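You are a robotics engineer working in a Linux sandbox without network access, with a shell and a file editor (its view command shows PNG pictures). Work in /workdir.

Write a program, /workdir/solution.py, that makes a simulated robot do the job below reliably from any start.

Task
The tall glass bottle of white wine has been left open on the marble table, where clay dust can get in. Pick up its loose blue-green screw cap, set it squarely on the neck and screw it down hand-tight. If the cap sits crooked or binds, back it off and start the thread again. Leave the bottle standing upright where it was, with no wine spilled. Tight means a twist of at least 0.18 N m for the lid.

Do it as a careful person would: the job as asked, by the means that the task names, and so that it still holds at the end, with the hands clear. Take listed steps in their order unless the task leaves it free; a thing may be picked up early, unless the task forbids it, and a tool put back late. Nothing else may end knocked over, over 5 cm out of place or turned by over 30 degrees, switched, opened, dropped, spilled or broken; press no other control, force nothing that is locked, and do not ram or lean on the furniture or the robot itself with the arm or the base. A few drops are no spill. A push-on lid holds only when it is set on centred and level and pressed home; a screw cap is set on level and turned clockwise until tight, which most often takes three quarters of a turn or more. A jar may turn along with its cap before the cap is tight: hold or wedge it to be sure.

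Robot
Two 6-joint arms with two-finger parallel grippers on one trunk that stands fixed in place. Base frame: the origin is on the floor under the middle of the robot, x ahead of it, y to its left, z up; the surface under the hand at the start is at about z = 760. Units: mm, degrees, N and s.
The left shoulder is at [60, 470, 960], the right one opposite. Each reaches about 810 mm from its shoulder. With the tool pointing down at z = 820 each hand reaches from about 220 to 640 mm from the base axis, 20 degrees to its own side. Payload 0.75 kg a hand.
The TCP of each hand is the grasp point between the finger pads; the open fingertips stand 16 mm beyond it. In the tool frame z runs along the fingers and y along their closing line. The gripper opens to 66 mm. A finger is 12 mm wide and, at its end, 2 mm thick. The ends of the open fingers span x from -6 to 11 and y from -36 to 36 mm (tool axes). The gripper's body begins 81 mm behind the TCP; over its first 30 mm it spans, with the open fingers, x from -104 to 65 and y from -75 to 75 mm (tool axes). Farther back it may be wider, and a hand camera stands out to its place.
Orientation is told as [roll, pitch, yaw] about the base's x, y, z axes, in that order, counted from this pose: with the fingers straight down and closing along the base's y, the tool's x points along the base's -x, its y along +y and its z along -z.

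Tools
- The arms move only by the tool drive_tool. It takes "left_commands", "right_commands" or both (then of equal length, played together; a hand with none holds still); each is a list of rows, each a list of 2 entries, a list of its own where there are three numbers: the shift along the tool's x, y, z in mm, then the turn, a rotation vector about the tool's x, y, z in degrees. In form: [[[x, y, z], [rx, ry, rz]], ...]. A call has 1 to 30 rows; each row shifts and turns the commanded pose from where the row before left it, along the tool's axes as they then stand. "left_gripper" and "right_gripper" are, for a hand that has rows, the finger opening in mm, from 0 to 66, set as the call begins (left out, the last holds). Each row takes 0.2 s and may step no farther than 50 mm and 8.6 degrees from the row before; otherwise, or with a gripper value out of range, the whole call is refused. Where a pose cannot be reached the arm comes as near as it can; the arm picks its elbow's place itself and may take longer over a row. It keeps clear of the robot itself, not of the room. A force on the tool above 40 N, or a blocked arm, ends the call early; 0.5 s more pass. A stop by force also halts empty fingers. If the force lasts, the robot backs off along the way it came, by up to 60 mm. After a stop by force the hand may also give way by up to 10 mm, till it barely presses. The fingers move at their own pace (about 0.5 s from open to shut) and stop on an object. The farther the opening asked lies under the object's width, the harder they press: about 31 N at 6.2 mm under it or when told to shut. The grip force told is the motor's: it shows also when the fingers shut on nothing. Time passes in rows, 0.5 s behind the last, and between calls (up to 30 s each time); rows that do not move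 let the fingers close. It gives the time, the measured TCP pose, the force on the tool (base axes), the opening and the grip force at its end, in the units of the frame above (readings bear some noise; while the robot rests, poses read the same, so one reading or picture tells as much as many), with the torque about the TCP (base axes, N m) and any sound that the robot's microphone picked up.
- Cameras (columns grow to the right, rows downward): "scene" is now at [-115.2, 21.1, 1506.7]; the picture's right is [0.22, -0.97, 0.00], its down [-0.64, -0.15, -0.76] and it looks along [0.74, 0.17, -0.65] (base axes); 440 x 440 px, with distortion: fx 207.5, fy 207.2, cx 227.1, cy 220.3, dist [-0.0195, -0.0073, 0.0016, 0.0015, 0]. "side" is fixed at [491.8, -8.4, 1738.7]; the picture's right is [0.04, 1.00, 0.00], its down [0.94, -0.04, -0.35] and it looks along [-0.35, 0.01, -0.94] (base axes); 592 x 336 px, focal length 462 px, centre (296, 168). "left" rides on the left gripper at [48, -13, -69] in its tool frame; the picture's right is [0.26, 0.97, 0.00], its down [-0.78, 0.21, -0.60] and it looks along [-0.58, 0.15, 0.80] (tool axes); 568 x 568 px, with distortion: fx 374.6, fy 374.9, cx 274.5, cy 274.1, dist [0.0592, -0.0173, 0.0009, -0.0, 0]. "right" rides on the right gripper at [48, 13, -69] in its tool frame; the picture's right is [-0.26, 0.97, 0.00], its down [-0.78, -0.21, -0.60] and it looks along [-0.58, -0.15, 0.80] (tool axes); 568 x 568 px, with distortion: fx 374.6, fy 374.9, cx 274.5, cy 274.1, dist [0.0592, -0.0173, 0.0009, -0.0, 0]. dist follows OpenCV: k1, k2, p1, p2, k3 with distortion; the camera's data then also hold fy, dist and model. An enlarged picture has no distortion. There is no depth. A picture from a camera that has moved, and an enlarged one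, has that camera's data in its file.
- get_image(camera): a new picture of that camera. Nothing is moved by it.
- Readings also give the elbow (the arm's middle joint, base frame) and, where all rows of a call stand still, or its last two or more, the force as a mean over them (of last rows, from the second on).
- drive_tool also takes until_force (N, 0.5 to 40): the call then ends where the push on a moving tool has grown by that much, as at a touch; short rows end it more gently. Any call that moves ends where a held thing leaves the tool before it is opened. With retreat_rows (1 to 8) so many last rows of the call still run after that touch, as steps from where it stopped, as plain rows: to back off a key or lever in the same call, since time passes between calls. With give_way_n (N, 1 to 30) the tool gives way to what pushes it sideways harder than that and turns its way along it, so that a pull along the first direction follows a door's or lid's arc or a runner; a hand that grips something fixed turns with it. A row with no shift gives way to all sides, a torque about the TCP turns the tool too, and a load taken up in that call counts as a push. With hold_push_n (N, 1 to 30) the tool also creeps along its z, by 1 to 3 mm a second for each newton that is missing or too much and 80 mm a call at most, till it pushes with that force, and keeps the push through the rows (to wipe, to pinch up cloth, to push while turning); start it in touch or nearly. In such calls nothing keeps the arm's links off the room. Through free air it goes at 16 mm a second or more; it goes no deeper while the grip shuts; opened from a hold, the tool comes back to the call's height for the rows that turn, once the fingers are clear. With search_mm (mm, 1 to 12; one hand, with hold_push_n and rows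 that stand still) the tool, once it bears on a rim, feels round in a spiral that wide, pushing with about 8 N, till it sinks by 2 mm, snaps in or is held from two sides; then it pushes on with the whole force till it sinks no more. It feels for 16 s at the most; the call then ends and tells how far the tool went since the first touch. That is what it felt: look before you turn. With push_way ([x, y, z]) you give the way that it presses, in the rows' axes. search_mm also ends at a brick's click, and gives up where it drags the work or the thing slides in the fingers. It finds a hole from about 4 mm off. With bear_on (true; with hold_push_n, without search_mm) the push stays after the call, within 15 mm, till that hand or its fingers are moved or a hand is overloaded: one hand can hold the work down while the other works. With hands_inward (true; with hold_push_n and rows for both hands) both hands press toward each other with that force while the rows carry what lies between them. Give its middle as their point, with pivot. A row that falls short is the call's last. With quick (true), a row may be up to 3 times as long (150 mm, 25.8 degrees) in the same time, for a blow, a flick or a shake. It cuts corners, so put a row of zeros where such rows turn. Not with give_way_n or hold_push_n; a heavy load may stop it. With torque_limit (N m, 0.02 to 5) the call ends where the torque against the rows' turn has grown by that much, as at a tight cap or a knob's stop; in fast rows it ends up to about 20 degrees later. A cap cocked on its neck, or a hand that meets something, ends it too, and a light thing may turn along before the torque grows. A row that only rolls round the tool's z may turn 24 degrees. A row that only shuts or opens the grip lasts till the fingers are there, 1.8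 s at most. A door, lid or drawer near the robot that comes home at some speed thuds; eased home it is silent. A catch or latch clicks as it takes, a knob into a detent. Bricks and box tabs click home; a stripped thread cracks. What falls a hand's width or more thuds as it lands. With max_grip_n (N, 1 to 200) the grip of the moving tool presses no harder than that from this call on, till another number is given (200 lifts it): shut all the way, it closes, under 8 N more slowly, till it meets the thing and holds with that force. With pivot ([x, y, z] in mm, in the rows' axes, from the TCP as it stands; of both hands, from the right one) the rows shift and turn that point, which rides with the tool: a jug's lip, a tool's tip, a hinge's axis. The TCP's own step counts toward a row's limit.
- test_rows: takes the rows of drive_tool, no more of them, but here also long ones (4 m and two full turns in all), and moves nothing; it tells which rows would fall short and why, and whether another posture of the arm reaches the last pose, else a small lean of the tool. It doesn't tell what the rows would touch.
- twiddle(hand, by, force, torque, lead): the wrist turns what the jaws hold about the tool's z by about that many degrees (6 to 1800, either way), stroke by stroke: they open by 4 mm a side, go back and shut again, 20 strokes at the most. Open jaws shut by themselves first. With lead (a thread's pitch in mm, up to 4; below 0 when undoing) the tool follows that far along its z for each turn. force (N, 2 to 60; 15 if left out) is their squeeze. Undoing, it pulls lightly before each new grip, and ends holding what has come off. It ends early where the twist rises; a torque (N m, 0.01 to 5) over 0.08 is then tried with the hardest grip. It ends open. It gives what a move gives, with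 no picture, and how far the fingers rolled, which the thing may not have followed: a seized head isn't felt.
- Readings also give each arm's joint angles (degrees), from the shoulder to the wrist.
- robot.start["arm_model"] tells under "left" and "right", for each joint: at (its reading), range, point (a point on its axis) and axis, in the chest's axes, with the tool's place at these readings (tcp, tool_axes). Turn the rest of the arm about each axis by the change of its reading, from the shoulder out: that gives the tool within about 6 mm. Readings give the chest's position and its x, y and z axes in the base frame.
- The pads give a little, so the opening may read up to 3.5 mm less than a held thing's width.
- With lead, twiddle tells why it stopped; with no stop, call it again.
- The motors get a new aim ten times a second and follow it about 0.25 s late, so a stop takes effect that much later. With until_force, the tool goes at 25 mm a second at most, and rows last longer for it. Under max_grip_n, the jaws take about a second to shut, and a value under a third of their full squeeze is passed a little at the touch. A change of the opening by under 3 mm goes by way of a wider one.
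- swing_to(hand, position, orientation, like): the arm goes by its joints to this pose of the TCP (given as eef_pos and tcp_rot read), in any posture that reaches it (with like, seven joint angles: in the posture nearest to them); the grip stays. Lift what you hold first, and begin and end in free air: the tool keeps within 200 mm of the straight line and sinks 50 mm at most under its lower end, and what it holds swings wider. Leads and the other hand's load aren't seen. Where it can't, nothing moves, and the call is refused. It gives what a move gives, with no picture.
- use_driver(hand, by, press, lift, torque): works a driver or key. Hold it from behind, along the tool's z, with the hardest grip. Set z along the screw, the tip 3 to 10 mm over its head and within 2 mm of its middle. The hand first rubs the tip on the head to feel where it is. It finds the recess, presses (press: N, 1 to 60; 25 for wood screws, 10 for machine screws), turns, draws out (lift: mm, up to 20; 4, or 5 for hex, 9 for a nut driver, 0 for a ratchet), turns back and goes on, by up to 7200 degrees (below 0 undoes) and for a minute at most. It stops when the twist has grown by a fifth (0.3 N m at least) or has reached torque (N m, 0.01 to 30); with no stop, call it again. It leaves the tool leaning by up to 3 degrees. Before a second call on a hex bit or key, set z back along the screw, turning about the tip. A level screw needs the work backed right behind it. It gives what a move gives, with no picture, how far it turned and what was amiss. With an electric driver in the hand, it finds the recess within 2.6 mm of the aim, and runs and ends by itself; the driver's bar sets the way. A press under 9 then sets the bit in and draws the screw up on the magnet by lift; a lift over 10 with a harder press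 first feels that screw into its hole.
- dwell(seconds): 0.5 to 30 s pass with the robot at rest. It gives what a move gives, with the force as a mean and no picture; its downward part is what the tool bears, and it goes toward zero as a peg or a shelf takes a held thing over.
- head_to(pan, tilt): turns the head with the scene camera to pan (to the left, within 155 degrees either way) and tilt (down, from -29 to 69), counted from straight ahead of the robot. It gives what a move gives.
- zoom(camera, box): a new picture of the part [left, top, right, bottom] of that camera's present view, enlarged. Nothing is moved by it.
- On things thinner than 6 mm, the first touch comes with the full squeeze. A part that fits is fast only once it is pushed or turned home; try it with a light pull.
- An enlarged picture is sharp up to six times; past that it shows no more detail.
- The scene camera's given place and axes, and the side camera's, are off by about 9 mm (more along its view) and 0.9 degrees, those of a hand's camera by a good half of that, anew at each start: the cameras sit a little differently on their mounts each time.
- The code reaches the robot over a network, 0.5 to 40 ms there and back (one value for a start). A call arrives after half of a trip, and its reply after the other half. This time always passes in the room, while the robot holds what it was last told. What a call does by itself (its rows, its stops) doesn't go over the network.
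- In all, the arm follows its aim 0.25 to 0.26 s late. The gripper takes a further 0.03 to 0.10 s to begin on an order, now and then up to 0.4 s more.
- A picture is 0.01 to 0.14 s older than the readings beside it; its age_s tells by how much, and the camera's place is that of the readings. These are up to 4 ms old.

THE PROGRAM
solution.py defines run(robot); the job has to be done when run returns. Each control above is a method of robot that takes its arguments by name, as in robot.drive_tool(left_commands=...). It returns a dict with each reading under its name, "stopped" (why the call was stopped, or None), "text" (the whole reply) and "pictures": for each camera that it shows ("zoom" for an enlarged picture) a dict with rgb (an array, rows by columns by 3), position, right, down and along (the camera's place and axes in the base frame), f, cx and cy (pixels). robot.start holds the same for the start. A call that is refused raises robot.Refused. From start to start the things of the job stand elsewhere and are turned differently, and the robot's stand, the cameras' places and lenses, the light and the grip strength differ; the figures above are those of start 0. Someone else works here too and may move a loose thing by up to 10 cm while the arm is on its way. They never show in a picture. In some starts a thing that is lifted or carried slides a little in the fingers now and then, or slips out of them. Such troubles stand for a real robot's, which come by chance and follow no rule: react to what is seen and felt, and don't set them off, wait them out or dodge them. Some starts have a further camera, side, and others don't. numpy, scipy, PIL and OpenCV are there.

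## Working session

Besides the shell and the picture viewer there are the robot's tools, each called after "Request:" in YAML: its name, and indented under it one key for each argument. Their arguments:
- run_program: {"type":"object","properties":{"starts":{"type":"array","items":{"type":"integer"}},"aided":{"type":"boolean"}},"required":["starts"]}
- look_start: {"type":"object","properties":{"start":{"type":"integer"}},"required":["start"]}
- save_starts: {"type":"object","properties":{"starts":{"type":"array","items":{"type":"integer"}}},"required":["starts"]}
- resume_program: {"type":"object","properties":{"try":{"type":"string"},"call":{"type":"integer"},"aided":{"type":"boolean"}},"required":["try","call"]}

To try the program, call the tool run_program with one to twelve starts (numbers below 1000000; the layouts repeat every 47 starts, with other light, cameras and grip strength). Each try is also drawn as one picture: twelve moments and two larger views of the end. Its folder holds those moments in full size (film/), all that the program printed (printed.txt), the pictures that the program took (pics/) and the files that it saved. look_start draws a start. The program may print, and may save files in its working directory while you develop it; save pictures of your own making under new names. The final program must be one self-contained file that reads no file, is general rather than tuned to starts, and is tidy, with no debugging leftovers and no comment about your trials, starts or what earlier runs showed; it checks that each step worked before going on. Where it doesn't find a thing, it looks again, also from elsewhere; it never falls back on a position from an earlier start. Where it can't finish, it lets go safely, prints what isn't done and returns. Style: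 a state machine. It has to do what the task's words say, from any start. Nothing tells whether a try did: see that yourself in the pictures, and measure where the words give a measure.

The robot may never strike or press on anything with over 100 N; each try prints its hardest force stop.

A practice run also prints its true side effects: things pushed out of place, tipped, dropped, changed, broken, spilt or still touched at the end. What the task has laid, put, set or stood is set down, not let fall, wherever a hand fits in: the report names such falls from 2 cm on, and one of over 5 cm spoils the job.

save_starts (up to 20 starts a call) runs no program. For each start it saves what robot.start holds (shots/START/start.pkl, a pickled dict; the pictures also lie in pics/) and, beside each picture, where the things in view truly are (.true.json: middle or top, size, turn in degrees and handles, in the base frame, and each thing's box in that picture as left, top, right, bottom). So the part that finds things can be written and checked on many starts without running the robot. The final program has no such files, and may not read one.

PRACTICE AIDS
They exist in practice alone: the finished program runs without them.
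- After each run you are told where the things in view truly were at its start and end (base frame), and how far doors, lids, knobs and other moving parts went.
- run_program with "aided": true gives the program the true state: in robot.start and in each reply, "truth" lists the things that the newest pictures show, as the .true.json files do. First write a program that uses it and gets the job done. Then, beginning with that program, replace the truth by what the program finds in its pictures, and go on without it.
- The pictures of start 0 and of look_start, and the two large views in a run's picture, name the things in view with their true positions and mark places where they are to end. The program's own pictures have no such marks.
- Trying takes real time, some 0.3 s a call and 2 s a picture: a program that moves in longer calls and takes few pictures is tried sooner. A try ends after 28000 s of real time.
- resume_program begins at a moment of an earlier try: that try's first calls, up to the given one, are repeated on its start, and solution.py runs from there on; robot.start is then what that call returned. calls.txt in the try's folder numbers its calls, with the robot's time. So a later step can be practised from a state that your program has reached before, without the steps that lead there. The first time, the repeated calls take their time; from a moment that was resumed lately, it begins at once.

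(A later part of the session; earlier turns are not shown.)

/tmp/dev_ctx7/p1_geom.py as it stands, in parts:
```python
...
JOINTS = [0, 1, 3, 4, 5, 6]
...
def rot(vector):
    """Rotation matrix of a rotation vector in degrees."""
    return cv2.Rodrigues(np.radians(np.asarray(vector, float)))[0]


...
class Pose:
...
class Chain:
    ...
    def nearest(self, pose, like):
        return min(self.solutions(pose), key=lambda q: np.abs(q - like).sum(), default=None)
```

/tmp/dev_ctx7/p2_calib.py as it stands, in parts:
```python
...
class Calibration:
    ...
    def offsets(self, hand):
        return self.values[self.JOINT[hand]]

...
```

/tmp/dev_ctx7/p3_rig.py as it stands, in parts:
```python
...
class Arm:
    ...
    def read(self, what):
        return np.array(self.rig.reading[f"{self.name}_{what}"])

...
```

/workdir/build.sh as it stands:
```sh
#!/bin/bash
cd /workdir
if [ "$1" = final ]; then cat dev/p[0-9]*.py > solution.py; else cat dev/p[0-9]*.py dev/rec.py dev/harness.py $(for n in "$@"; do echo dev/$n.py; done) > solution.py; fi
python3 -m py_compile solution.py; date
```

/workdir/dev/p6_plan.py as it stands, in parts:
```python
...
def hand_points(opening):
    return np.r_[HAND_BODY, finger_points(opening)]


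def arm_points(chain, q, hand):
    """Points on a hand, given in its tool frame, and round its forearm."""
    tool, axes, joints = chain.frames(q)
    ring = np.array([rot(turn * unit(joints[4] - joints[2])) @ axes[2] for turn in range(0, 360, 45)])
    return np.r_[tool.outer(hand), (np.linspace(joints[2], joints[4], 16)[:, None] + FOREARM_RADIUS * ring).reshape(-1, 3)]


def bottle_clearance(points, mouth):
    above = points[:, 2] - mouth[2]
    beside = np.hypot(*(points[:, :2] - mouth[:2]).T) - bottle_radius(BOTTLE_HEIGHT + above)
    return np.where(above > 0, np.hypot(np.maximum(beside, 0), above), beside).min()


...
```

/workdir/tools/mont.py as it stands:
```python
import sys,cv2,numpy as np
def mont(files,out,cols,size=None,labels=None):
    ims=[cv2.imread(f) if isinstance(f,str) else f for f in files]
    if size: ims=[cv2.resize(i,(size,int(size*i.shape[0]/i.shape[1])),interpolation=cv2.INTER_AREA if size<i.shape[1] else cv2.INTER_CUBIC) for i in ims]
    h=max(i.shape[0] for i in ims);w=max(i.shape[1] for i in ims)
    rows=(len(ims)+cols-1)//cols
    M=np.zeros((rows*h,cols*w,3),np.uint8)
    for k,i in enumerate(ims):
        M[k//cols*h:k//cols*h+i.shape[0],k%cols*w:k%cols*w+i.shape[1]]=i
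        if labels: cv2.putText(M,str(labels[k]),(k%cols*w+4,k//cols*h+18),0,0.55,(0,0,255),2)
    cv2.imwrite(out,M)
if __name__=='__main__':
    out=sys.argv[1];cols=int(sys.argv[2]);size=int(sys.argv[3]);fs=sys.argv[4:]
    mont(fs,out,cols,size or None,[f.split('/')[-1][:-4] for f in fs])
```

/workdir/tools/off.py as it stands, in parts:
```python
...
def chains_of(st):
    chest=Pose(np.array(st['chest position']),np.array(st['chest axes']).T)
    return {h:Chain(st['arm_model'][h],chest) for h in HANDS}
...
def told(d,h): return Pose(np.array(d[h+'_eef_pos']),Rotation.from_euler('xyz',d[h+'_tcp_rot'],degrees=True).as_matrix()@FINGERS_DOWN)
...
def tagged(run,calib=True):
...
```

Request:
run_program:
  starts: [142,143,150,151]
  aided: true

```text
start 142: the program ran to its end; ended at 332 s after 276 calls; force stops 0; side effects: none; picture: runs/034_start142/film.png
truly, at the start (base frame, mm): white wine bottle middle [395.0, 4.0, 908.0], turned -171.0 degrees; small spray bottle trigger middle [543.0, 548.0, 940.0], turned to -0.0 degrees (shut 0.0, open 20.0); small spray bottle middle [549.0, 519.0, 872.0], turned -80.0 degrees; lid middle [370.0, -70.0, 772.0], turned 180.0 degrees; stirring stick middle [579.0, -80.0, 853.0], turned -177.0 degrees; glaze brush middle [571.0, -70.0, 854.0], turned -174.0 degrees
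truly, at the end (base frame, mm): white wine bottle middle [395.0, 4.0, 908.0], turned -171.0 degrees; small spray bottle trigger middle [543.0, 548.0, 940.0], turned to -0.0 degrees (shut 0.0, open 20.0); lid middle [366.0, 240.0, 772.0], turned -65.0 degrees; banding wheel top middle [610.0, -290.0, 817.0], turned to 0.0 degrees (shut 0.0, open 360.0); small spray bottle middle [549.0, 519.0, 872.0], turned -80.0 degrees; round paintbrush middle [666.0, 332.0, 847.0], turned -148.0 degrees; filbert paintbrush middle [682.0, 345.0, 858.0], turned -141.0 degrees; small round sponge middle [560.0, 360.0, 774.0]; stirring stick middle [579.0, -80.0, 853.0], turned -177.0 degrees; bisque tile middle [550.0, 220.0, 764.0], turned -176.0 degrees; liner paintbrush middle [699.0, 338.0, 850.0], turned -132.0 degrees; glaze jar lid middle [580.0, 70.0, 844.0], turned -90.0 degrees; flat paintbrush middle [705.0, 325.0, 845.0], turned -169.0 degrees; banding wheel middle [610.0, -290.0, 781.0], turned 180.0 degrees; glaze brush middle [571.0, -70.0, 854.0], turned -174.0 degrees; detail paintbrush middle [715.0, 291.0, 849.0], turned -125.0 degrees
truly, parts that move: small spray bottle trigger turns from 0 (shut) to 20 (open) degrees: -0 at the start, -0 to -0 on the way, -0 at the end; banding wheel top turns from 0 (shut) to 360 (open) degrees: 0 at the start, 0 to 0 on the way, 0 at the end

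start 143: the program ran to its end; ended at 349 s after 292 calls; force stops 0; side effects: none; picture: runs/034_start143/film.png
truly, at the start (base frame, mm): white wine bottle middle [408.0, 55.0, 908.0], turned 3.0 degrees; lid middle [370.0, -20.0, 772.0], turned 180.0 degrees; glaze jar lid middle [580.0, 120.0, 844.0], turned -90.0 degrees; stirring stick middle [579.0, -30.0, 853.0], turned -177.0 degrees; glaze brush middle [571.0, -20.0, 854.0], turned -174.0 degrees
truly, at the end (base frame, mm): white wine bottle middle [408.0, 55.0, 908.0], turned 3.0 degrees; small spray bottle trigger middle [543.0, 598.0, 940.0], turned to -0.0 degrees (shut 0.0, open 20.0); banding wheel top middle [610.0, -240.0, 817.0], turned to 0.0 degrees (shut 0.0, open 360.0); lid middle [380.0, -157.0, 772.0], turned -34.0 degrees; round paintbrush middle [666.0, 382.0, 847.0], turned -148.0 degrees; glaze jar lid middle [580.0, 120.0, 844.0], turned -90.0 degrees; filbert paintbrush middle [682.0, 395.0, 858.0], turned -141.0 degrees; small spray bottle middle [549.0, 569.0, 872.0], turned -80.0 degrees; bisque tile middle [550.0, 270.0, 764.0], turned -176.0 degrees; small round sponge middle [560.0, 410.0, 774.0]; banding wheel middle [610.0, -240.0, 781.0], turned 180.0 degrees; liner paintbrush middle [699.0, 388.0, 850.0], turned -132.0 degrees; mop paintbrush middle [700.0, 328.0, 829.0], turned -162.0 degrees; unfired clay bowl middle [620.0, -450.0, 787.0], turned 180.0 degrees; unfired clay tile middle [450.0, -535.0, 765.0], turned 174.0 degrees; flat paintbrush middle [691.0, 389.0, 830.0], turned -144.0 degrees
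truly, parts that move: small spray bottle trigger turns from 0 (shut) to 20 (open) degrees: -0 at the start, -0 to -0 on the way, -0 at the end; banding wheel top turns from 0 (shut) to 360 (open) degrees: 0 at the start, 0 to 0 on the way, 0 at the end

start 150: the program ran to its end; ended at 328 s after 287 calls; force stops 0; side effects: none; picture: runs/034_start150/film.png
truly, at the start (base frame, mm): white wine bottle middle [474.0, -39.0, 908.0], turned -91.0 degrees; lid middle [370.0, -120.0, 772.0], turned 180.0 degrees; stirring stick middle [579.0, -130.0, 853.0], turned -177.0 degrees; glaze jar lid middle [580.0, 20.0, 844.0], turned -90.0 degrees; glaze brush middle [571.0, -120.0, 854.0], turned -174.0 degrees
truly, at the end (base frame, mm): white wine bottle middle [474.0, -39.0, 908.0], turned -91.0 degrees; small spray bottle middle [549.0, 469.0, 872.0], turned -80.0 degrees; round paintbrush middle [666.0, 282.0, 847.0], turned -148.0 degrees; filbert paintbrush middle [682.0, 295.0, 858.0], turned -141.0 degrees; banding wheel top middle [610.0, -340.0, 817.0], turned to 0.0 degrees (shut 0.0, open 360.0); stirring stick middle [579.0, -130.0, 853.0], turned -177.0 degrees; small round sponge middle [560.0, 310.0, 774.0]; glaze brush middle [571.0, -120.0, 854.0], turned -174.0 degrees; lid middle [289.0, 156.0, 772.0], turned -49.0 degrees; liner paintbrush middle [699.0, 288.0, 850.0], turned -132.0 degrees; flat paintbrush middle [705.0, 275.0, 845.0], turned -169.0 degrees; bisque tile middle [550.0, 170.0, 764.0], turned -176.0 degrees; mop paintbrush middle [700.0, 228.0, 829.0], turned -162.0 degrees; detail paintbrush middle [715.0, 241.0, 849.0], turned -125.0 degrees; banding wheel middle [610.0, -340.0, 781.0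], turned 180.0 degrees; round paintbrush middle [711.0, 255.0, 836.0], turned 170.0 degrees
truly, parts that move: banding wheel top turns from 0 (shut) to 360 (open) degrees: 0 at the start, 0 to 0 on the way, 0 at the end; small spray bottle trigger turns from 0 (shut) to 20 (open) degrees: -0 at the start, -0 to -0 on the way, -0 at the end
turn_over: no room for the right hand

start 151: the program ran to its end; ended at 332 s after 293 calls; force stops 0; side effects: none; picture: runs/034_start151/film.png
truly, at the start (base frame, mm): white wine bottle middle [360.0, 60.0, 908.0], turned -10.0 degrees; glaze jar lid middle [580.0, 70.0, 844.0], turned -90.0 degrees; unfired clay tile middle [450.0, -585.0, 765.0], turned 174.0 degrees
truly, at the end (base frame, mm): white wine bottle middle [360.0, 60.0, 908.0], turned -10.0 degrees; small spray bottle trigger middle [543.0, 549.0, 940.0], turned to -0.0 degrees (shut 0.0, open 20.0); lid middle [384.0, 235.0, 772.0], turned 76.0 degrees; small spray bottle middle [548.0, 519.0, 872.0], turned -80.0 degrees; round paintbrush middle [666.0, 332.0, 847.0], turned -148.0 degrees; filbert paintbrush middle [681.0, 346.0, 858.0], turned -141.0 degrees; banding wheel top middle [610.0, -290.0, 817.0], turned to 0.0 degrees (shut 0.0, open 360.0); small round sponge middle [560.0, 360.0, 774.0]; liner paintbrush middle [699.0, 339.0, 850.0], turned -132.0 degrees; bisque tile middle [550.0, 220.0, 764.0], turned -176.0 degrees; flat paintbrush middle [705.0, 325.0, 845.0], turned -169.0 degrees; mop paintbrush middle [700.0, 279.0, 829.0], turned -162.0 degrees; glaze jar lid middle [580.0, 70.0, 844.0], turned -90.0 degrees; detail paintbrush middle [714.0, 291.0, 849.0], turned -125.0 degrees; stirring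 stick middle [579.0, -80.0, 853.0], turned -177.0 degrees; round paintbrush middle [711.0, 306.0, 836.0], turned 170.0 degrees
truly, parts that move: small spray bottle trigger turns from 0 (shut) to 20 (open) degrees: -0 at the start, -0 to -0 on the way, -0 at the end; banding wheel top turns from 0 (shut) to 360 (open) degrees: 0 at the start, 0 to 0 on the way, 0 at the end
```

```bash
cd /workdir && for s in 142 143 150 151; do echo "=== $s"; grep "PICK\|on table\|TURN \|!!\|STOP\|END\|INJECT" runs/034_start$s/diag.txt | sed 's/B(\[[^)]*)//; s/take z.*axis/axis/' | cut -c1-150; done
```

```text
=== 142
[34] PICK t=27  C([370 -70 772.0] yaw 180 tilt 0 )
[35]      on table 0.63 [374.6 -68.9 774.2] [0. 0. 1.]
[35]    INJECT flip
[36]    TURN right axis [-0. -0. -1.] -> [-0.25  0.95 -0.17] [ 290. -120.  772.]
[78] PICK t=87  C([295 -119 776.0] yaw 15 tilt 90 )
[79]      on table 0.64 [ 298.8 -114.7  778.7] [ 0.22 -0.98  0.01]
[79]    INJECT flip
[80]    TURN left axis [-0.22  0.98 -0.01] -> [ 0.43 -0.    0.9 ] [330. 160. 772.]
[128] PICK t=155  C([316 156 772.0] yaw -100 tilt 180 )
[129]      on table 0.57 [328.3 164.6 775.5] [ 0.02 -0.01 -1.  ]
[130]    TURN left axis [ 0.02 -0.01 -1.  ] -> [ 0.23 -0.96 -0.17] [ 290. -120.  772.]
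[178] PICK t=221  C([301 -112 777.0] yaw -161 tilt 90 )
[179]      on table 0.64 [ 303.2 -108.   779.3] [ 0.31 -0.95  0.01]
[180]    TURN right axis [ 0.31 -0.95  0.01] -> [0.15 0.08 0.99] [330. 160. 772.]
[231] PICK t=289  C([314 163 772.0] yaw -80 tilt 0 )
[232]      on table 0.68 [328.7 169.8 774. ] [-0.01 -0.02  1.  ]
[249] STOP  C([388 1 1107.0] yaw -93 tilt 1 )
[276] END  C([366 240 772.0] yaw -65 tilt 0 )
=== 143
[36] PICK t=27  C([370 -20 772.0] yaw 180 tilt 0 )
[37]      on table 0.64 [372.9 -20.3 770.5] [0.   0.01 1.  ]
[37]    INJECT flip
[38]    TURN right axis [-0.   -0.01 -1.  ] -> [-0.26  0.95 -0.17] [290. -80. 772.]
[80] PICK t=88  C([298 -78 777.0] yaw 15 tilt 90 )
[81]      on table 0.65 [299.3 -75.4 775.7] [ 0.22 -0.97  0.01]
[81]    INJECT flip
[82]    TURN left axis [-0.22  0.97 -0.01] -> [-0.   -0.19  0.98] [ 330. -160.  772.]
[138] PICK t=162  C([333 -164 772.0] yaw 172 tilt 180 )
[139]      on table 0.6 [ 334.3 -164.8  771.5] [ 0.01  0.01 -1.  ]
[141]    TURN right axis [ 0.01  0.01 -1.  ] -> [-0.25  0.95 -0.16] [290. -80. 772.]
[183] PICK t=226  C([281 -86 777.0] yaw -165 tilt 90 )
[184]      on table 0.71 [280.  -89.5 776.8] [-0.26  0.96 -0.  ]
[185]    TURN left axis [-0.26  0.96 -0.  ] -> [ 0.09 -0.15  0.98] [ 370. -160.  772.]
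[247] PICK t=306  C([372 -158 772.0] yaw -33 tilt 0 )
[248]      on table 0.67 [ 374.2 -158.5  770.8] [0.01 0.01 1.  ]
[268] STOP  C([409 57 1107.0] yaw -22 tilt 0 )
[292] END  C([380 -157 772.0] yaw -34 tilt 0 )
=== 150
[34] PICK t=25  C([370 -120 772.0] yaw 180 tilt 0 )
[35]      on table 0.7 [ 378.4 -120.4  772.6] [-0.    0.01  1.  ]
[35]    INJECT flip
[36]    TURN right axis [ 0.   -0.01 -1.  ] -> [ 0.7   0.7  -0.17] [290.   0. 772.]
[80] PICK t=78  C([285 -5 777.0] yaw -46 tilt 90 )
[81]      on table 0.7 [298.1  -4.5 777.6] [-0.72 -0.69  0.02]
[81]    INJECT flip
[82]    TURN left axis [ 0.72  0.69 -0.02] -> [ 0.19 -0.    0.98] [330.  80. 772.]
[127] PICK t=139  C([331 76 772.0] yaw -77 tilt 180 )
[128]      on table 0.59 [332.1  82.6 774. ] [ 0.01 -0.02 -1.  ]
[129]    TURN right axis [ 0.01 -0.02 -1.  ] -> [ 0.26 -0.96 -0.15] [ 330. -120.  772.]
[129]   !! turn_over Trouble('no room for the right hand')
[140] PICK t=161  C([331 76 772.0] yaw -77 tilt 180 )
[141]      on table 0.58 [331.5  77.1 774.3] [ 0.01  0.01 -1.  ]
[142]    TURN left axis [ 0.01  0.01 -1.  ] -> [ 0.86  0.49 -0.15] [290.   0. 772.]
[188] PICK t=220  C([287 -10 777.0] yaw -61 tilt 90 )
[189]      on table 0.65 [296.3 -13.6 778.1] [ 0.87  0.49 -0.  ]
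[190]    TURN left axis [ 0.87  0.49 -0.  ] -> [ 0.43 -0.    0.9 ] [330.  80. 772.]
[238] PICK t=283  C([321 72 772.0] yaw -45 tilt 0 )
[239]      on table 0.61 [323.6  76.2 772.9] [ 0. -0.  1.]
[257] STOP  C([477 -42 1106.0] yaw -48 tilt 1 )
[287] END  C([289 156 772.0] yaw -49 tilt 0 )
=== 151
[34] PICK t=27  C([370 -70 772.0] yaw -180 tilt 0 )
[35]      on table 0.69 [368.6 -70.3 774.1] [0.   0.01 1.  ]
[35]    INJECT flip
[37]    TURN right axis [-0.   -0.01 -1.  ] -> [ 0.26 -0.95 -0.17] [ 290. -160.  772.]
[79] PICK t=81  C([284 -156 777.0] yaw -166 tilt 90 )
[80]      on table 0.73 [ 283.7 -158.8  778.6] [-0.22  0.98 -0.01]
[80]    INJECT flip
[81]    TURN right axis [ 0.22 -0.98  0.01] -> [ 0.12 -0.12  0.99] [ 370. -120.  772.]
[126] PICK t=145  C([370 -118 773.0] yaw -121 tilt 176 )
[127]      on table 0.56 [ 369.1 -119.6  774.4] [ 0.01  0.01 -1.  ]
[128]    TURN right axis [ 0.01  0.01 -1.  ] -> [ 0.24 -0.95 -0.18] [ 290. -240.  772.]
[183] PICK t=215  C([291 -235 777.0] yaw 14 tilt 90 )
[184]      on table 0.59 [ 291.6 -235.9  778.5] [ 0.22 -0.97  0.01]
[185]    TURN right axis [ 0.22 -0.97  0.01] -> [0.16 0.   0.99] [ 330. -120.  772.]
[236] PICK t=283  C([328 -120 772.0] yaw 77 tilt 0 )
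[237]      on table 0.66 [ 323.1 -120.2  778.2] [0.01 0.01 1.  ]
[267] STOP  C([367 60 1103.0] yaw 38 tilt 3 )
[293] END  C([384 235 772.0] yaw 76 tilt 0 )
```

```bash
cd /workdir && ./build.sh slip
```

```text
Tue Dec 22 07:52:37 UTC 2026
```

Request:
run_program:
  starts: [147,148,149,152]
  aided: true

```text
start 147: the program ran to its end; ended at 258 s after 234 calls; force stops 0; side effects: wine bottle tipped; spilled 76 ml or g; wine bottle was pushed out of place; something was spilt; picture: runs/035_start147/film.png
truly, at the start (base frame, mm): white wine bottle middle [388.0, 191.0, 908.0], turned -158.0 degrees; unfired clay tile middle [450.0, -535.0, 765.0], turned 174.0 degrees; calliper leg middle [329.0, -647.0, 766.0], turned to 0.0 degrees (shut 0.0, open 60.0); calliper wing nut middle [255.0, -670.0, 774.0], turned to 0.0 degrees (shut 0.0, open 180.0); glaze jar lid middle [580.0, 120.0, 844.0], turned -90.0 degrees
truly, at the end (base frame, mm): white wine bottle middle [441.0, 281.0, 894.0], turned -166.0 degrees; small spray bottle trigger middle [543.0, 599.0, 940.0], turned to -0.0 degrees (shut 0.0, open 20.0); round paintbrush middle [666.0, 382.0, 847.0], turned -148.0 degrees; glaze jar lid middle [580.0, 120.0, 844.0], turned -90.0 degrees; filbert paintbrush middle [681.0, 396.0, 858.0], turned -141.0 degrees; bisque tile middle [550.0, 270.0, 764.0], turned -176.0 degrees; small round sponge middle [560.0, 410.0, 774.0]; banding wheel top middle [610.0, -240.0, 817.0], turned to 0.0 degrees (shut 0.0, open 360.0); small spray bottle middle [548.0, 569.0, 872.0], turned -80.0 degrees; liner paintbrush middle [699.0, 389.0, 850.0], turned -132.0 degrees; mop paintbrush middle [700.0, 329.0, 829.0], turned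 -162.0 degrees; flat paintbrush middle [691.0, 389.0, 830.0], turned -144.0 degrees; flat paintbrush middle [705.0, 375.0, 845.0], turned -169.0 degrees; detail paintbrush middle [714.0, 341.0, 849.0], turned -125.0 degrees; flat paintbrush middle [709.0, 334.0, 834.0], turned -163.0 degrees; round paintbrush middle [705.0, 370.0, 834.0], turned -117.0 degrees
truly, parts that move: calliper leg turns from 0 (shut) to 60 (open) degrees: 0 at the start, 0 to 0 on the way, 0 at the end; calliper wing nut turns from 0 (shut) to 180 (open) degrees: 0 at the start, 0 to 0 on the way, 0 at the end; banding wheel top turns from 0 (shut) to 360 (open) degrees: 0 at the start, 0 to 0 on the way, 0 at the end; small spray bottle trigger turns from 0 (shut) to 20 (open) degrees: -0 at the start, -0 to -0 on the way, -0 at the end
carry: the cap has slipped out

start 148: the program ran to its end; ended at 248 s after 222 calls; force stops 0; side effects: none; picture: runs/035_start148/film.png
truly, at the start (base frame, mm): white wine bottle middle [391.0, 165.0, 908.0], turned -20.0 degrees; unfired clay tile middle [450.0, -535.0, 765.0], turned 174.0 degrees; glaze jar lid middle [580.0, 120.0, 844.0], turned -90.0 degrees; calliper leg middle [329.0, -647.0, 766.0], turned to 0.0 degrees (shut 0.0, open 60.0); calliper wing nut middle [255.0, -670.0, 774.0], turned to 0.0 degrees (shut 0.0, open 180.0); lid middle [370.0, -20.0, 772.0], turned -180.0 degrees
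truly, at the end (base frame, mm): white wine bottle middle [391.0, 165.0, 908.0], turned -20.0 degrees; small spray bottle trigger middle [543.0, 599.0, 940.0], turned to -0.0 degrees (shut 0.0, open 20.0); round paintbrush middle [666.0, 382.0, 847.0], turned -148.0 degrees; glaze jar lid middle [580.0, 120.0, 844.0], turned -90.0 degrees; filbert paintbrush middle [681.0, 396.0, 858.0], turned -141.0 degrees; bisque tile middle [550.0, 270.0, 764.0], turned -176.0 degrees; banding wheel top middle [610.0, -240.0, 817.0], turned to 0.0 degrees (shut 0.0, open 360.0); small round sponge middle [560.0, 410.0, 774.0]; small spray bottle middle [548.0, 569.0, 872.0], turned -80.0 degrees; liner paintbrush middle [699.0, 389.0, 850.0], turned -132.0 degrees; mop paintbrush middle [700.0, 329.0, 829.0], turned -162.0 degrees; flat paintbrush middle [691.0, 389.0, 830.0], turned -144.0 degrees; flat paintbrush middle [705.0, 375.0, 845.0], turned -169.0 degrees; detail paintbrush middle [714.0, 341.0, 849.0], turned -125.0 degrees; flat paintbrush middle [709.0, 334.0, 834.0], turned -163.0 degrees; round paintbrush middle [705.0, 370.0, 834.0], turned -117.0 degrees
truly, parts that move: calliper leg turns from 0 (shut) to 60 (open) degrees: 0 at the start, 0 to 0 on the way, 0 at the end; calliper wing nut turns from 0 (shut) to 180 (open) degrees: 0 at the start, 0 to 0 on the way, 0 at the end; small spray bottle trigger turns from 0 (shut) to 20 (open) degrees: -0 at the start, -0 to -0 on the way, -0 at the end; banding wheel top turns from 0 (shut) to 360 (open) degrees: 0 at the start, 0 to 0 on the way, 0 at the end
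carry: the cap has slipped out

start 149: the program ran to its end; ended at 106 s after 117 calls; force stops 0; side effects: none; picture: runs/035_start149/film.png
truly, at the start (base frame, mm): white wine bottle middle [393.0, 91.0, 908.0], turned -106.0 degrees; lid middle [370.0, -120.0, 772.0], turned 180.0 degrees; stirring stick middle [579.0, -130.0, 853.0], turned -177.0 degrees; glaze brush middle [571.0, -120.0, 854.0], turned -174.0 degrees
truly, at the end (base frame, mm): white wine bottle middle [393.0, 91.0, 908.0], turned -106.0 degrees; small spray bottle middle [549.0, 469.0, 872.0], turned -80.0 degrees; round paintbrush middle [666.0, 282.0, 847.0], turned -148.0 degrees; stirring stick middle [579.0, -130.0, 853.0], turned -177.0 degrees; banding wheel top middle [610.0, -340.0, 817.0], turned to 0.0 degrees (shut 0.0, open 360.0); filbert paintbrush middle [682.0, 295.0, 858.0], turned -141.0 degrees; small round sponge middle [560.0, 310.0, 774.0]; glaze brush middle [571.0, -120.0, 854.0], turned -174.0 degrees; lid middle [296.0, -189.0, 772.0], turned -160.0 degrees; liner paintbrush middle [699.0, 288.0, 850.0], turned -132.0 degrees; flat paintbrush middle [691.0, 289.0, 830.0], turned -144.0 degrees; flat paintbrush middle [705.0, 275.0, 845.0], turned -169.0 degrees; round paintbrush middle [705.0, 270.0, 834.0], turned -117.0 degrees; banding wheel middle [610.0, -340.0, 781.0], turned 180.0 degrees; mop paintbrush middle [700.0, 228.0, 829.0], turned -162.0 degrees; bisque tile middle [550.0, 170.0, 764.0], turned -176.0 degrees
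truly, parts that move: small spray bottle trigger turns from 0 (shut) to 20 (open) degrees: -0 at the start, -0 to -0 on the way, -0 at the end; banding wheel top turns from 0 (shut) to 360 (open) degrees: 0 at the start, 0 to 0 on the way, 0 at the end
carry: the cap has slipped out

start 152: the program ran to its end; ended at 103 s after 111 calls; force stops 0; side effects: none; picture: runs/035_start152/film.png
truly, at the start (base frame, mm): white wine bottle middle [479.0, 17.0, 908.0], turned -75.0 degrees; lid middle [370.0, -70.0, 772.0], turned 180.0 degrees; glaze jar lid middle [580.0, 70.0, 844.0], turned -90.0 degrees; stirring stick middle [579.0, -80.0, 853.0], turned -177.0 degrees
truly, at the end (base frame, mm): white wine bottle middle [479.0, 17.0, 908.0], turned -75.0 degrees; small spray bottle trigger middle [543.0, 548.0, 940.0], turned to -0.0 degrees (shut 0.0, open 20.0); banding wheel top middle [610.0, -290.0, 817.0], turned to 0.0 degrees (shut 0.0, open 360.0); small spray bottle middle [549.0, 519.0, 872.0], turned -80.0 degrees; round paintbrush middle [666.0, 332.0, 847.0], turned -148.0 degrees; filbert paintbrush middle [682.0, 345.0, 858.0], turned -141.0 degrees; stirring stick middle [579.0, -80.0, 853.0], turned -177.0 degrees; small round sponge middle [560.0, 360.0, 774.0]; banding wheel middle [610.0, -290.0, 781.0], turned 180.0 degrees; glaze brush middle [571.0, -70.0, 854.0], turned -174.0 degrees; liner paintbrush middle [699.0, 338.0, 850.0], turned -132.0 degrees; lid middle [295.0, -114.0, 772.0], turned -173.0 degrees; bisque tile middle [550.0, 220.0, 764.0], turned -176.0 degrees; flat paintbrush middle [691.0, 339.0, 830.0], turned -144.0 degrees; flat paintbrush middle [705.0, 325.0, 845.0], turned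 -169.0 degrees; mop paintbrush middle [700.0, 278.0, 829.0], turned -162.0 degrees
truly, parts that move: banding wheel top turns from 0 (shut) to 360 (open) degrees: 0 at the start, 0 to 0 on the way, 0 at the end; small spray bottle trigger turns from 0 (shut) to 20 (open) degrees: -0 at the start, -0 to -0 on the way, -0 at the end
carry: the cap has slipped out
```

```bash
cd /workdir && grep -v "s CAP \|way round" runs/035_start147/diag.txt | cut -c1-190 | sed -n '18,200p' | awk '!/s BOTTLE/ || NR>60'
```

```text
[49]      l anycap 0.65 [321.8  13.2 828.2] d [0.7 0.4 1.8] tilt 0.7
[49]    PLAN left 45 [-26. -76.] [64. 90.  0.] 62 seat -71
[52]    INJECT slip at [ 381.   45. 1140.]
[54]   !! carry Moved('the cap has slipped out')
[54] RECOVER t=50 B([388 191 908.0] yaw -158 tilt 0 ) C([379 -5 772.0] yaw -147 tilt 180 )
[57] FIND t=55 B([388 191 908.0] yaw -158 tilt 0 ) C([379 -5 772.0] yaw -147 tilt 180 )
[60]      s CAP_ON_TABLE 0.63 [376.   -9.7 759.5] d [-11.8   1.3  -0.5] tilt 0.6
[60] APPROACH t=55 B([388 191 908.0] yaw -158 tilt 0 ) C([379 -5 772.0] yaw -147 tilt 180 )
[60]    PLAN left 45 [-26. -76.] [64. 90.  0.] 62 seat -71
[71] PICK t=66 B([388 191 908.0] yaw -158 tilt 0 ) C([379 -5 772.0] yaw -147 tilt 180 )
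[72]      l CAP_ON_TABLE 0.45 [377.5  -9.9 761.9] d [ 1.4 -0.2  2.4] tilt 0.3
[72]      l CAP 0.57 [372.7  -7.  784.3] d [-3.4  2.7  0.8] tilt 179.0
[72]      l CAP 0.28 [356.    0.6 780.5] d [ 6.2 -2.7 -2.5] tilt 90.7
[72] TURN_OVER t=66 B([388 191 908.0] yaw -158 tilt 0 ) C([379 -5 772.0] yaw -147 tilt 180 )
[73]    TURN right take z [-0.06  0.57 -0.82] x [-0.08  0.82  0.57] put z [-0.18  0.68 -0.71] x [ 0.18 -0.68 -0.71] axis [ 0.01 -0.01 -1.  ] -> [-0.27  0.95 -0.16] [290.   0. 772.]
[80]      r CAP 0.58 [376.8 -12.1 784.9] d [ 4.1 -5.1  0.6] tilt 179.1
[82]      r CAP 0.53 [377.1 -12.7 785.1] d [ 0.2 -0.6  0.2] tilt 179.5
[100] RECOVER t=115 B([388 191 908.0] yaw -158 tilt 0 ) C([286 1 777.0] yaw 15 tilt 90 )
[104] FIND t=123 B([388 191 908.0] yaw -158 tilt 0 ) C([287 1 777.0] yaw 16 tilt 90 )
[107]      s CAP_ON_TABLE 0.35 [284.5  -6.5 758.9] d [-2.5 -0.7 -1.1] tilt 1.2
[107] APPROACH t=123 B([388 191 908.0] yaw -158 tilt 0 ) C([287 1 777.0] yaw 16 tilt 90 )
[107]    PLAN left 45 [-16. -66.] [79. 90.  0.] 58 seat -56
[119] PICK t=133 B([388 191 908.0] yaw -158 tilt 0 ) C([287 1 777.0] yaw 16 tilt 90 )
[120]      l CAP_ON_TABLE 0.19 [283.7   0.2 764.5] d [-4.4  4.1  6.8] tilt 0.5
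[120]      l CAP 0.20 [285.9  -2.1 785.9] d [-2.3  1.7  4.3] tilt 179.5
[120]      l CAP 0.73 [287.3 -12.1 775.8] d [-0.1  0.1  0.2] tilt 90.4
[120] TURN_OVER t=133 B([388 191 908.0] yaw -158 tilt 0 ) C([287 1 777.0] yaw 16 tilt 90 )
[121]    TURN left take z [ 0.15 -0.55 -0.82] x [ 0.21 -0.79  0.57] put z [ 0.71  0.   -0.71] x [-0.71  0.   -0.71] axis [-0.26  0.97 -0.01] -> [ 0.18 -0.    0.98] [370. -40. 772.]
[134]      l CAP 0.47 [288.4 -13.1 774.1] d [ 1.1 -1.  -1.7] tilt 89.7
[137]      l CAP 0.60 [288.3 -13.  774.6] d [-0.1  0.   0.5] tilt 91.2
[163] RECOVER t=188 B([388 191 908.0] yaw -158 tilt 0 ) C([373 -38 772.0] yaw -155 tilt 0 )
[167] FIND t=199 B([388 191 908.0] yaw -158 tilt 0 ) C([373 -38 772.0] yaw -155 tilt 0 )
[170]      s CAP_ON_TABLE 0.78 [372.6 -42.8 756.7] d [ 3.2  0.4 -3.3] tilt 0.6
[170] APPROACH t=199 B([388 191 908.0] yaw -158 tilt 0 ) C([373 -38 772.0] yaw -155 tilt 0 )
[170]    PLAN left 45 [-26. -76.] [64. 90.  0.] 52 seat -71
[172]      s BOTTLE 0.55 [ 382.4  184.3 1061.3] d [-1.5 -0.5  1.5] tilt 0.2
[174]      s BOTTLE 0.54 [ 382.7  184.3 1061.1] d [-1.2 -0.5  1.2] tilt 0.2
[176]      s BOTTLE 0.56 [ 382.7  184.4 1060.9] d [-1.2 -0.4  1.1] tilt 0.2
[178]      s BOTTLE 0.48 [ 383.6  185.1 1062.1] d [-0.3  0.3  2.2] tilt 0.3
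[180]      s BOTTLE 0.55 [ 381.9  184.2 1061.9] d [-2.  -0.6  2. ] tilt 0.1
[182]      s BOTTLE 0.62 [ 381.1  183.7 1062.8] d [-2.8 -1.1  2.9] tilt 0.3
[182] PICK t=210 B([388 191 908.0] yaw -158 tilt 0 ) C([373 -38 772.0] yaw -155 tilt 0 )
[183]      l CAP_ON_TABLE 0.70 [370.  -41.3 759.1] d [-2.5  1.5  2.4] tilt 0.3
[184]      l CAP_ON_TABLE 0.70 [370.  -41.3 759.2] d [ 0.  -0.   0.1] tilt 0.4
[186]      l CAP_ON_TABLE 0.59 [369.5 -40.8 758.9] d [-0.5  0.5 -0.3] tilt 0.4
[191] CARRY t=220 B([388 191 908.0] yaw -158 tilt 0 ) C([329 -2 844.0] yaw -158 tilt 1 )
[192]      l anycap 0.62 [326.3  -4.1 831.5] d [ 1.8 -0.1 -1.3] tilt 2.3
[192]    PLAN left 45 [-26. -76.] [64. 90.  0.] 52 seat -71
[194]      s BOTTLE 0.56 [ 381.4  184.  1062.4] d [-2.5 -0.8  2.5] tilt 0.0
[196]      s BOTTLE 0.50 [ 383.8  185.5 1061.8] d [-0.   0.8  2. ] tilt 0.3
[198]      s BOTTLE 0.55 [ 383.2  184.5 1060.4] d [-0.7 -0.3  0.6] tilt 0.3
[200]      s BOTTLE 0.54 [ 382.5  184.3 1061.2] d [-1.4 -0.5  1.3] tilt 0.2
[202]      s BOTTLE 0.55 [ 382.6  184.4 1061. ] d [-1.3 -0.4  1.2] tilt 0.2
[204]      s BOTTLE 0.55 [ 382.7  184.4 1061. ] d [-1.2 -0.4  1.1] tilt 0.3
[204] STOP B([388 191 908.0] yaw -158 tilt 0 ) C([385 187 1111.0] yaw 168 tilt 3 )
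[206]      s BOTTLE 0.55 [ 382.8  184.4 1060.9] d [-1.1 -0.4  1.1] tilt 0.2
[208]      s BOTTLE 0.54 [ 382.6  184.3 1061.1] d [-1.3 -0.5  1.3] tilt 0.2
[210]      s BOTTLE 0.55 [ 382.6  184.3 1061.1] d [-1.3 -0.5  1.3] tilt 0.3
[212]      s BOTTLE 0.52 [ 382.8  184.9 1060.7] d [-1.1  0.1  0.8] tilt 0.1
[214]      s BOTTLE 0.52 [ 381.4  184.  1062.4] d [-2.5 -0.8  2.6] tilt 0.0
[216]      s BOTTLE 0.63 [ 380.7  183.5 1063.1] d [-3.2 -1.3  3.3] tilt 0.3
[234] END B([439 278 896.0] yaw -165 tilt 40 ) C([298 -3 772.0] yaw 174 tilt 0 )
```

View /workdir/runs/035_start147/film.png

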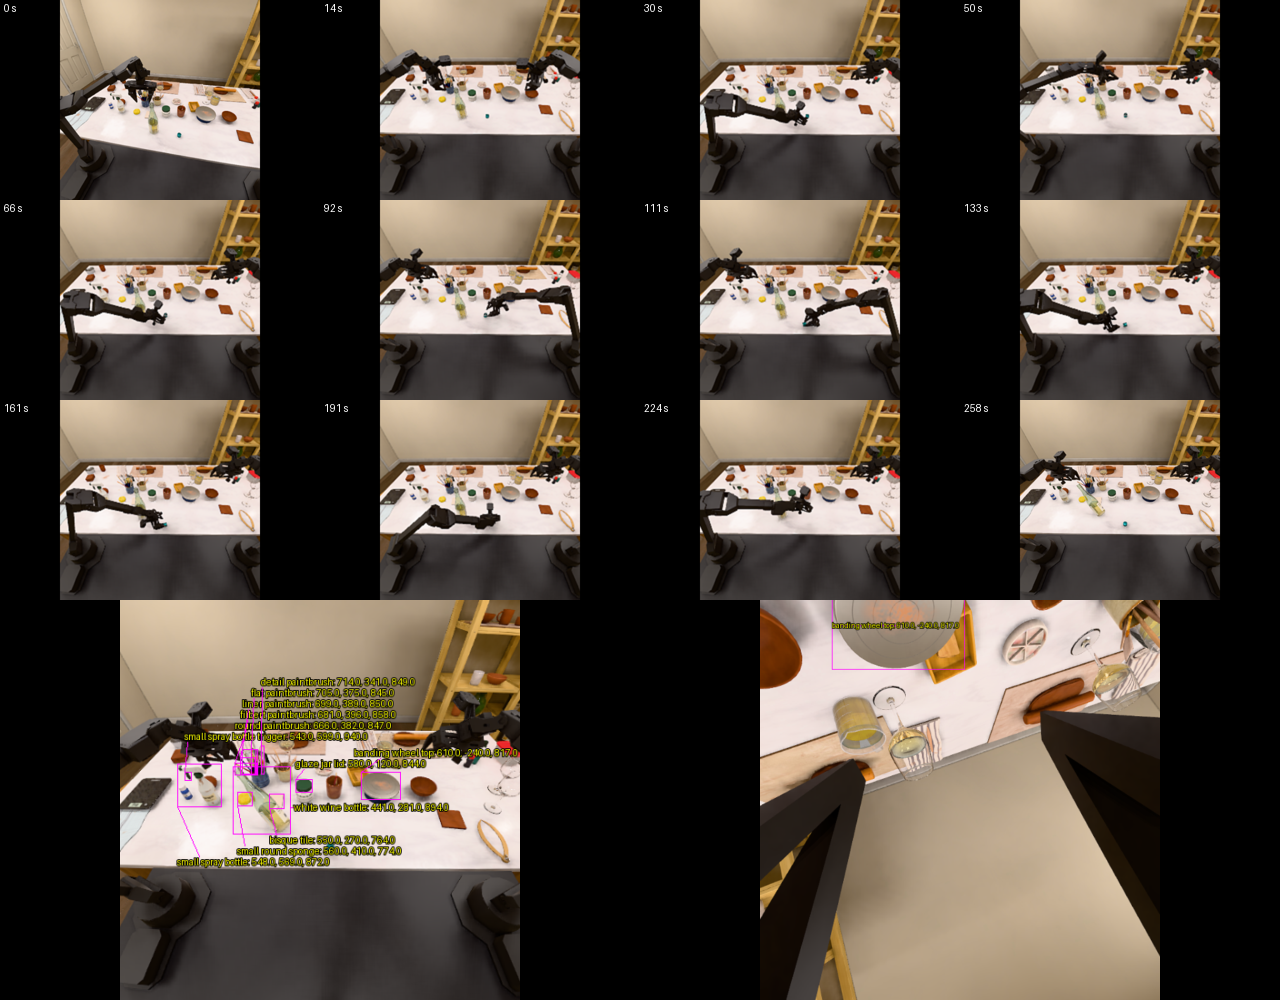

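```bash
cd /workdir && cat > tools/t7.py <<'E'
exec(open('/workdir/tools/off.py').read())
run='035_start147';L,V,c=tagged(run);ch=chains_of(L[0][2]);B=np.array([388,191,1056.]);Bb=np.array([383.9,184.8,1059.8])
for k in range(226,len(L)):
    n,a,d=L[k];print(k,n,{x:(len(y) if isinstance(y,list) else y) for x,y in a.items() if x not in('fits',)},d.get('stopped'),d.get('left_eef_pos'),d.get('left_joint angles'),[ (t['centre'],t.get('tilt')) for t in d.get('truth') or [] if t['name']=='white wine bottle'])
    if 'reach' in d.get('text',''): print(d['text'][:400])
k0=max(k for k in range(len(L)) if L[k][0]=='drive_tool' and len(L[k][1].get('left_commands',[]))>0)
ks=[k for k in range(229,len(L)) if L[k][0]=='drive_tool' and len(L[k][1].get('left_commands',[]))>6]
last={}
for n,a,d in L[:ks[0]]: last.update(d)
P=told(last,'left');q=np.array(last['left_joint angles'])[JOINTS];off=c.offsets('left');print('off',off)
for k in ks:
  for r in L[k][1]['left_commands']:
    P=P*Pose(np.array(r[0]),rot(r[1]));q2=ch['left'].nearest(P,q)
    if q2 is None: print('none');continue
    q=q2;pts=arm_points(ch['left'],q+off,hand_points(66));print(k,P.p.round(),q.round(),round(bottle_clearance(pts,B)),round(bottle_clearance(pts,Bb)),'hand',round(bottle_clearance(pts[:-128],B)))
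E
python3 tools/t7.py
```

```text
226 drive_tool {'left_commands': 1} None [291.0, 3.5, 790.8] [64.1, 32.6, 0.0, 113.6, 5.5, -11.5, -8.0] [([388.0, 191.0, 908.0], 0)]
227 drive_tool {'left_commands': 2} None [291.4, 2.2, 790.0] [64.1, 32.8, 0.0, 113.2, 5.1, -11.2, -7.6] [([388.0, 191.0, 908.0], 0)]
228 drive_tool {'left_commands': 1} None [291.8, 2.1, 790.1] [64.0, 32.8, 0.0, 113.1, 5.5, -11.1, -8.4] [([388.0, 191.0, 908.0], 0)]
229 drive_tool {'left_commands': 3, 'left_gripper': 50.0} None [292.2, 2.2, 790.4] [64.0, 32.8, 0.0, 113.1, 6.0, -11.1, -9.2] [([388.0, 191.0, 908.0], 0)]
230 drive_tool {'left_commands': 1} None [292.5, 2.2, 790.6] [64.0, 32.8, 0.0, 113.1, 6.4, -11.1, -9.8] [([388.0, 191.0, 908.0], 0)]
231 drive_tool {'left_commands': 3, 'left_gripper': 66.0} None [293.2, 2.1, 790.7] [64.0, 32.8, 0.0, 113.1, 6.9, -11.1, -10.5] [([388.0, 191.0, 908.0], 0)]
232 drive_tool {'left_commands': 5} None [270.2, 46.1, 837.9] [64.4, 19.7, 0.0, 124.8, 10.6, -9.9, -14.7] [([388.0, 191.0, 908.0], 0)]
233 drive_tool {'left_commands': 24} None [270.1, 26.8, 880.6] [64.7, 15.3, 0.0, 119.7, 17.2, -0.3, -21.6] [([388.0, 191.0, 908.0], 0)]
t: 256.2
left_eef_pos: [270.1, 26.8, 880.6]
left_tcp_rot: [4.5, -45.1, -70.9]
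left_contact_force: [-2.6, -1.3, -9.5]
left_torque: [-0.29, -0.14, 0.12]
left_gripper_width: 66.2
left_gripper_force: 0.0
left_joint angles: [64.7, 15.3, 0.0, 119.7, 17.2, -0.3, -21.6]
left_elbow: [120.0, 344.8, 1235.8]
left hand out of reach, approached as far as the arm can: row 3 (row 3: the arm can't take that pose f
234 swing_to {'hand': 'left', 'position': 3, 'orientation': 3, 'like': 7} None [408.8, 317.1, 1119.2] [21.4, -18.6, 0.0, 105.8, 5.1, 55.9, 8.9] [([439.0, 278.0, 896.0], 40)]
off [ 0.29  0.13  0.11  0.64 -0.66  1.88]
233 [274.  31. 863.] [ 64.  18. 121.  11.  -5. -15.] 64 56 hand 64
233 [275.  23. 885.] [ 64.  15. 119.  25.  -1. -29.] 73 65 hand 73
233 [276.  16. 908.] [ 65.  13. 116.   2.   4.  -7.] 82 73 hand 82
233 [276.  12. 932.] [ 65.  11. 114.   3.   9.  -8.] 88 81 hand 88
233 [277.  10. 957.] [ 65.   9. 111.   2.  13.  -7.] 89 82 hand 89
233 [277.   9. 982.] [ 65.   7. 109.   1.  18.  -6.] 89 82 hand 89
233 [ 277.   11. 1007.] [ 65.   5. 107.   0.  22.  -5.] 89 82 hand 89
233 [ 277.   14. 1033.] [ 65.   3. 104.  -1.  27.  -4.] 93 86 hand 93
233 [ 277.   20. 1058.] [ 65.   1. 102.  -2.  32.  -3.] 99 91 hand 99
233 [ 277.   27. 1084.] [65. -2. 99. -3. 36. -2.] 110 102 hand 110
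233 [ 276.   37. 1109.] [65. -4. 97. -5. 41. -1.] 125 117 hand 125
233 [ 274.   48. 1135.] [65. -6. 94. -6. 46.  1.] 139 131 hand 139
233 [ 294.   70. 1129.] [61. -7. 96. -4. 46.  1.] 114 106 hand 114
233 [ 312.   91. 1130.] [57. -8. 97. -3. 47.  2.] 95 87 hand 95
233 [ 329.  112. 1130.] [54. -9. 98. -2. 48.  3.] 76 68 hand 76
233 [ 344.  135. 1131.] [ 50. -11.  99.  -2.  49.   4.] 60 53 hand 60
233 [ 358.  157. 1131.] [ 47. -12.  99.  -1.  50.   5.] 53 49 hand 53
233 [ 370.  180. 1132.] [ 43. -13. 100.  -0.  51.   6.] 53 49 hand 53
233 [ 380.  203. 1132.] [ 40. -14. 101.   0.  51.   7.] 56 55 hand 56
233 [ 388.  227. 1132.] [ 36. -16. 102.   1.  52.   8.] 62 58 hand 62
233 [ 394.  250. 1132.] [ 33. -17. 103.   2.  53.   9.] 63 60 hand 63
233 [ 399.  273. 1132.] [ 29. -18. 104.   2.  54.  10.] 69 68 hand 69
233 [ 403.  296. 1132.] [ 26. -19. 105.   3.  55.  11.] 80 81 hand 80
233 [ 405.  318. 1132.] [ 22. -21. 106.   4.  55.  12.] 95 98 hand 95
```

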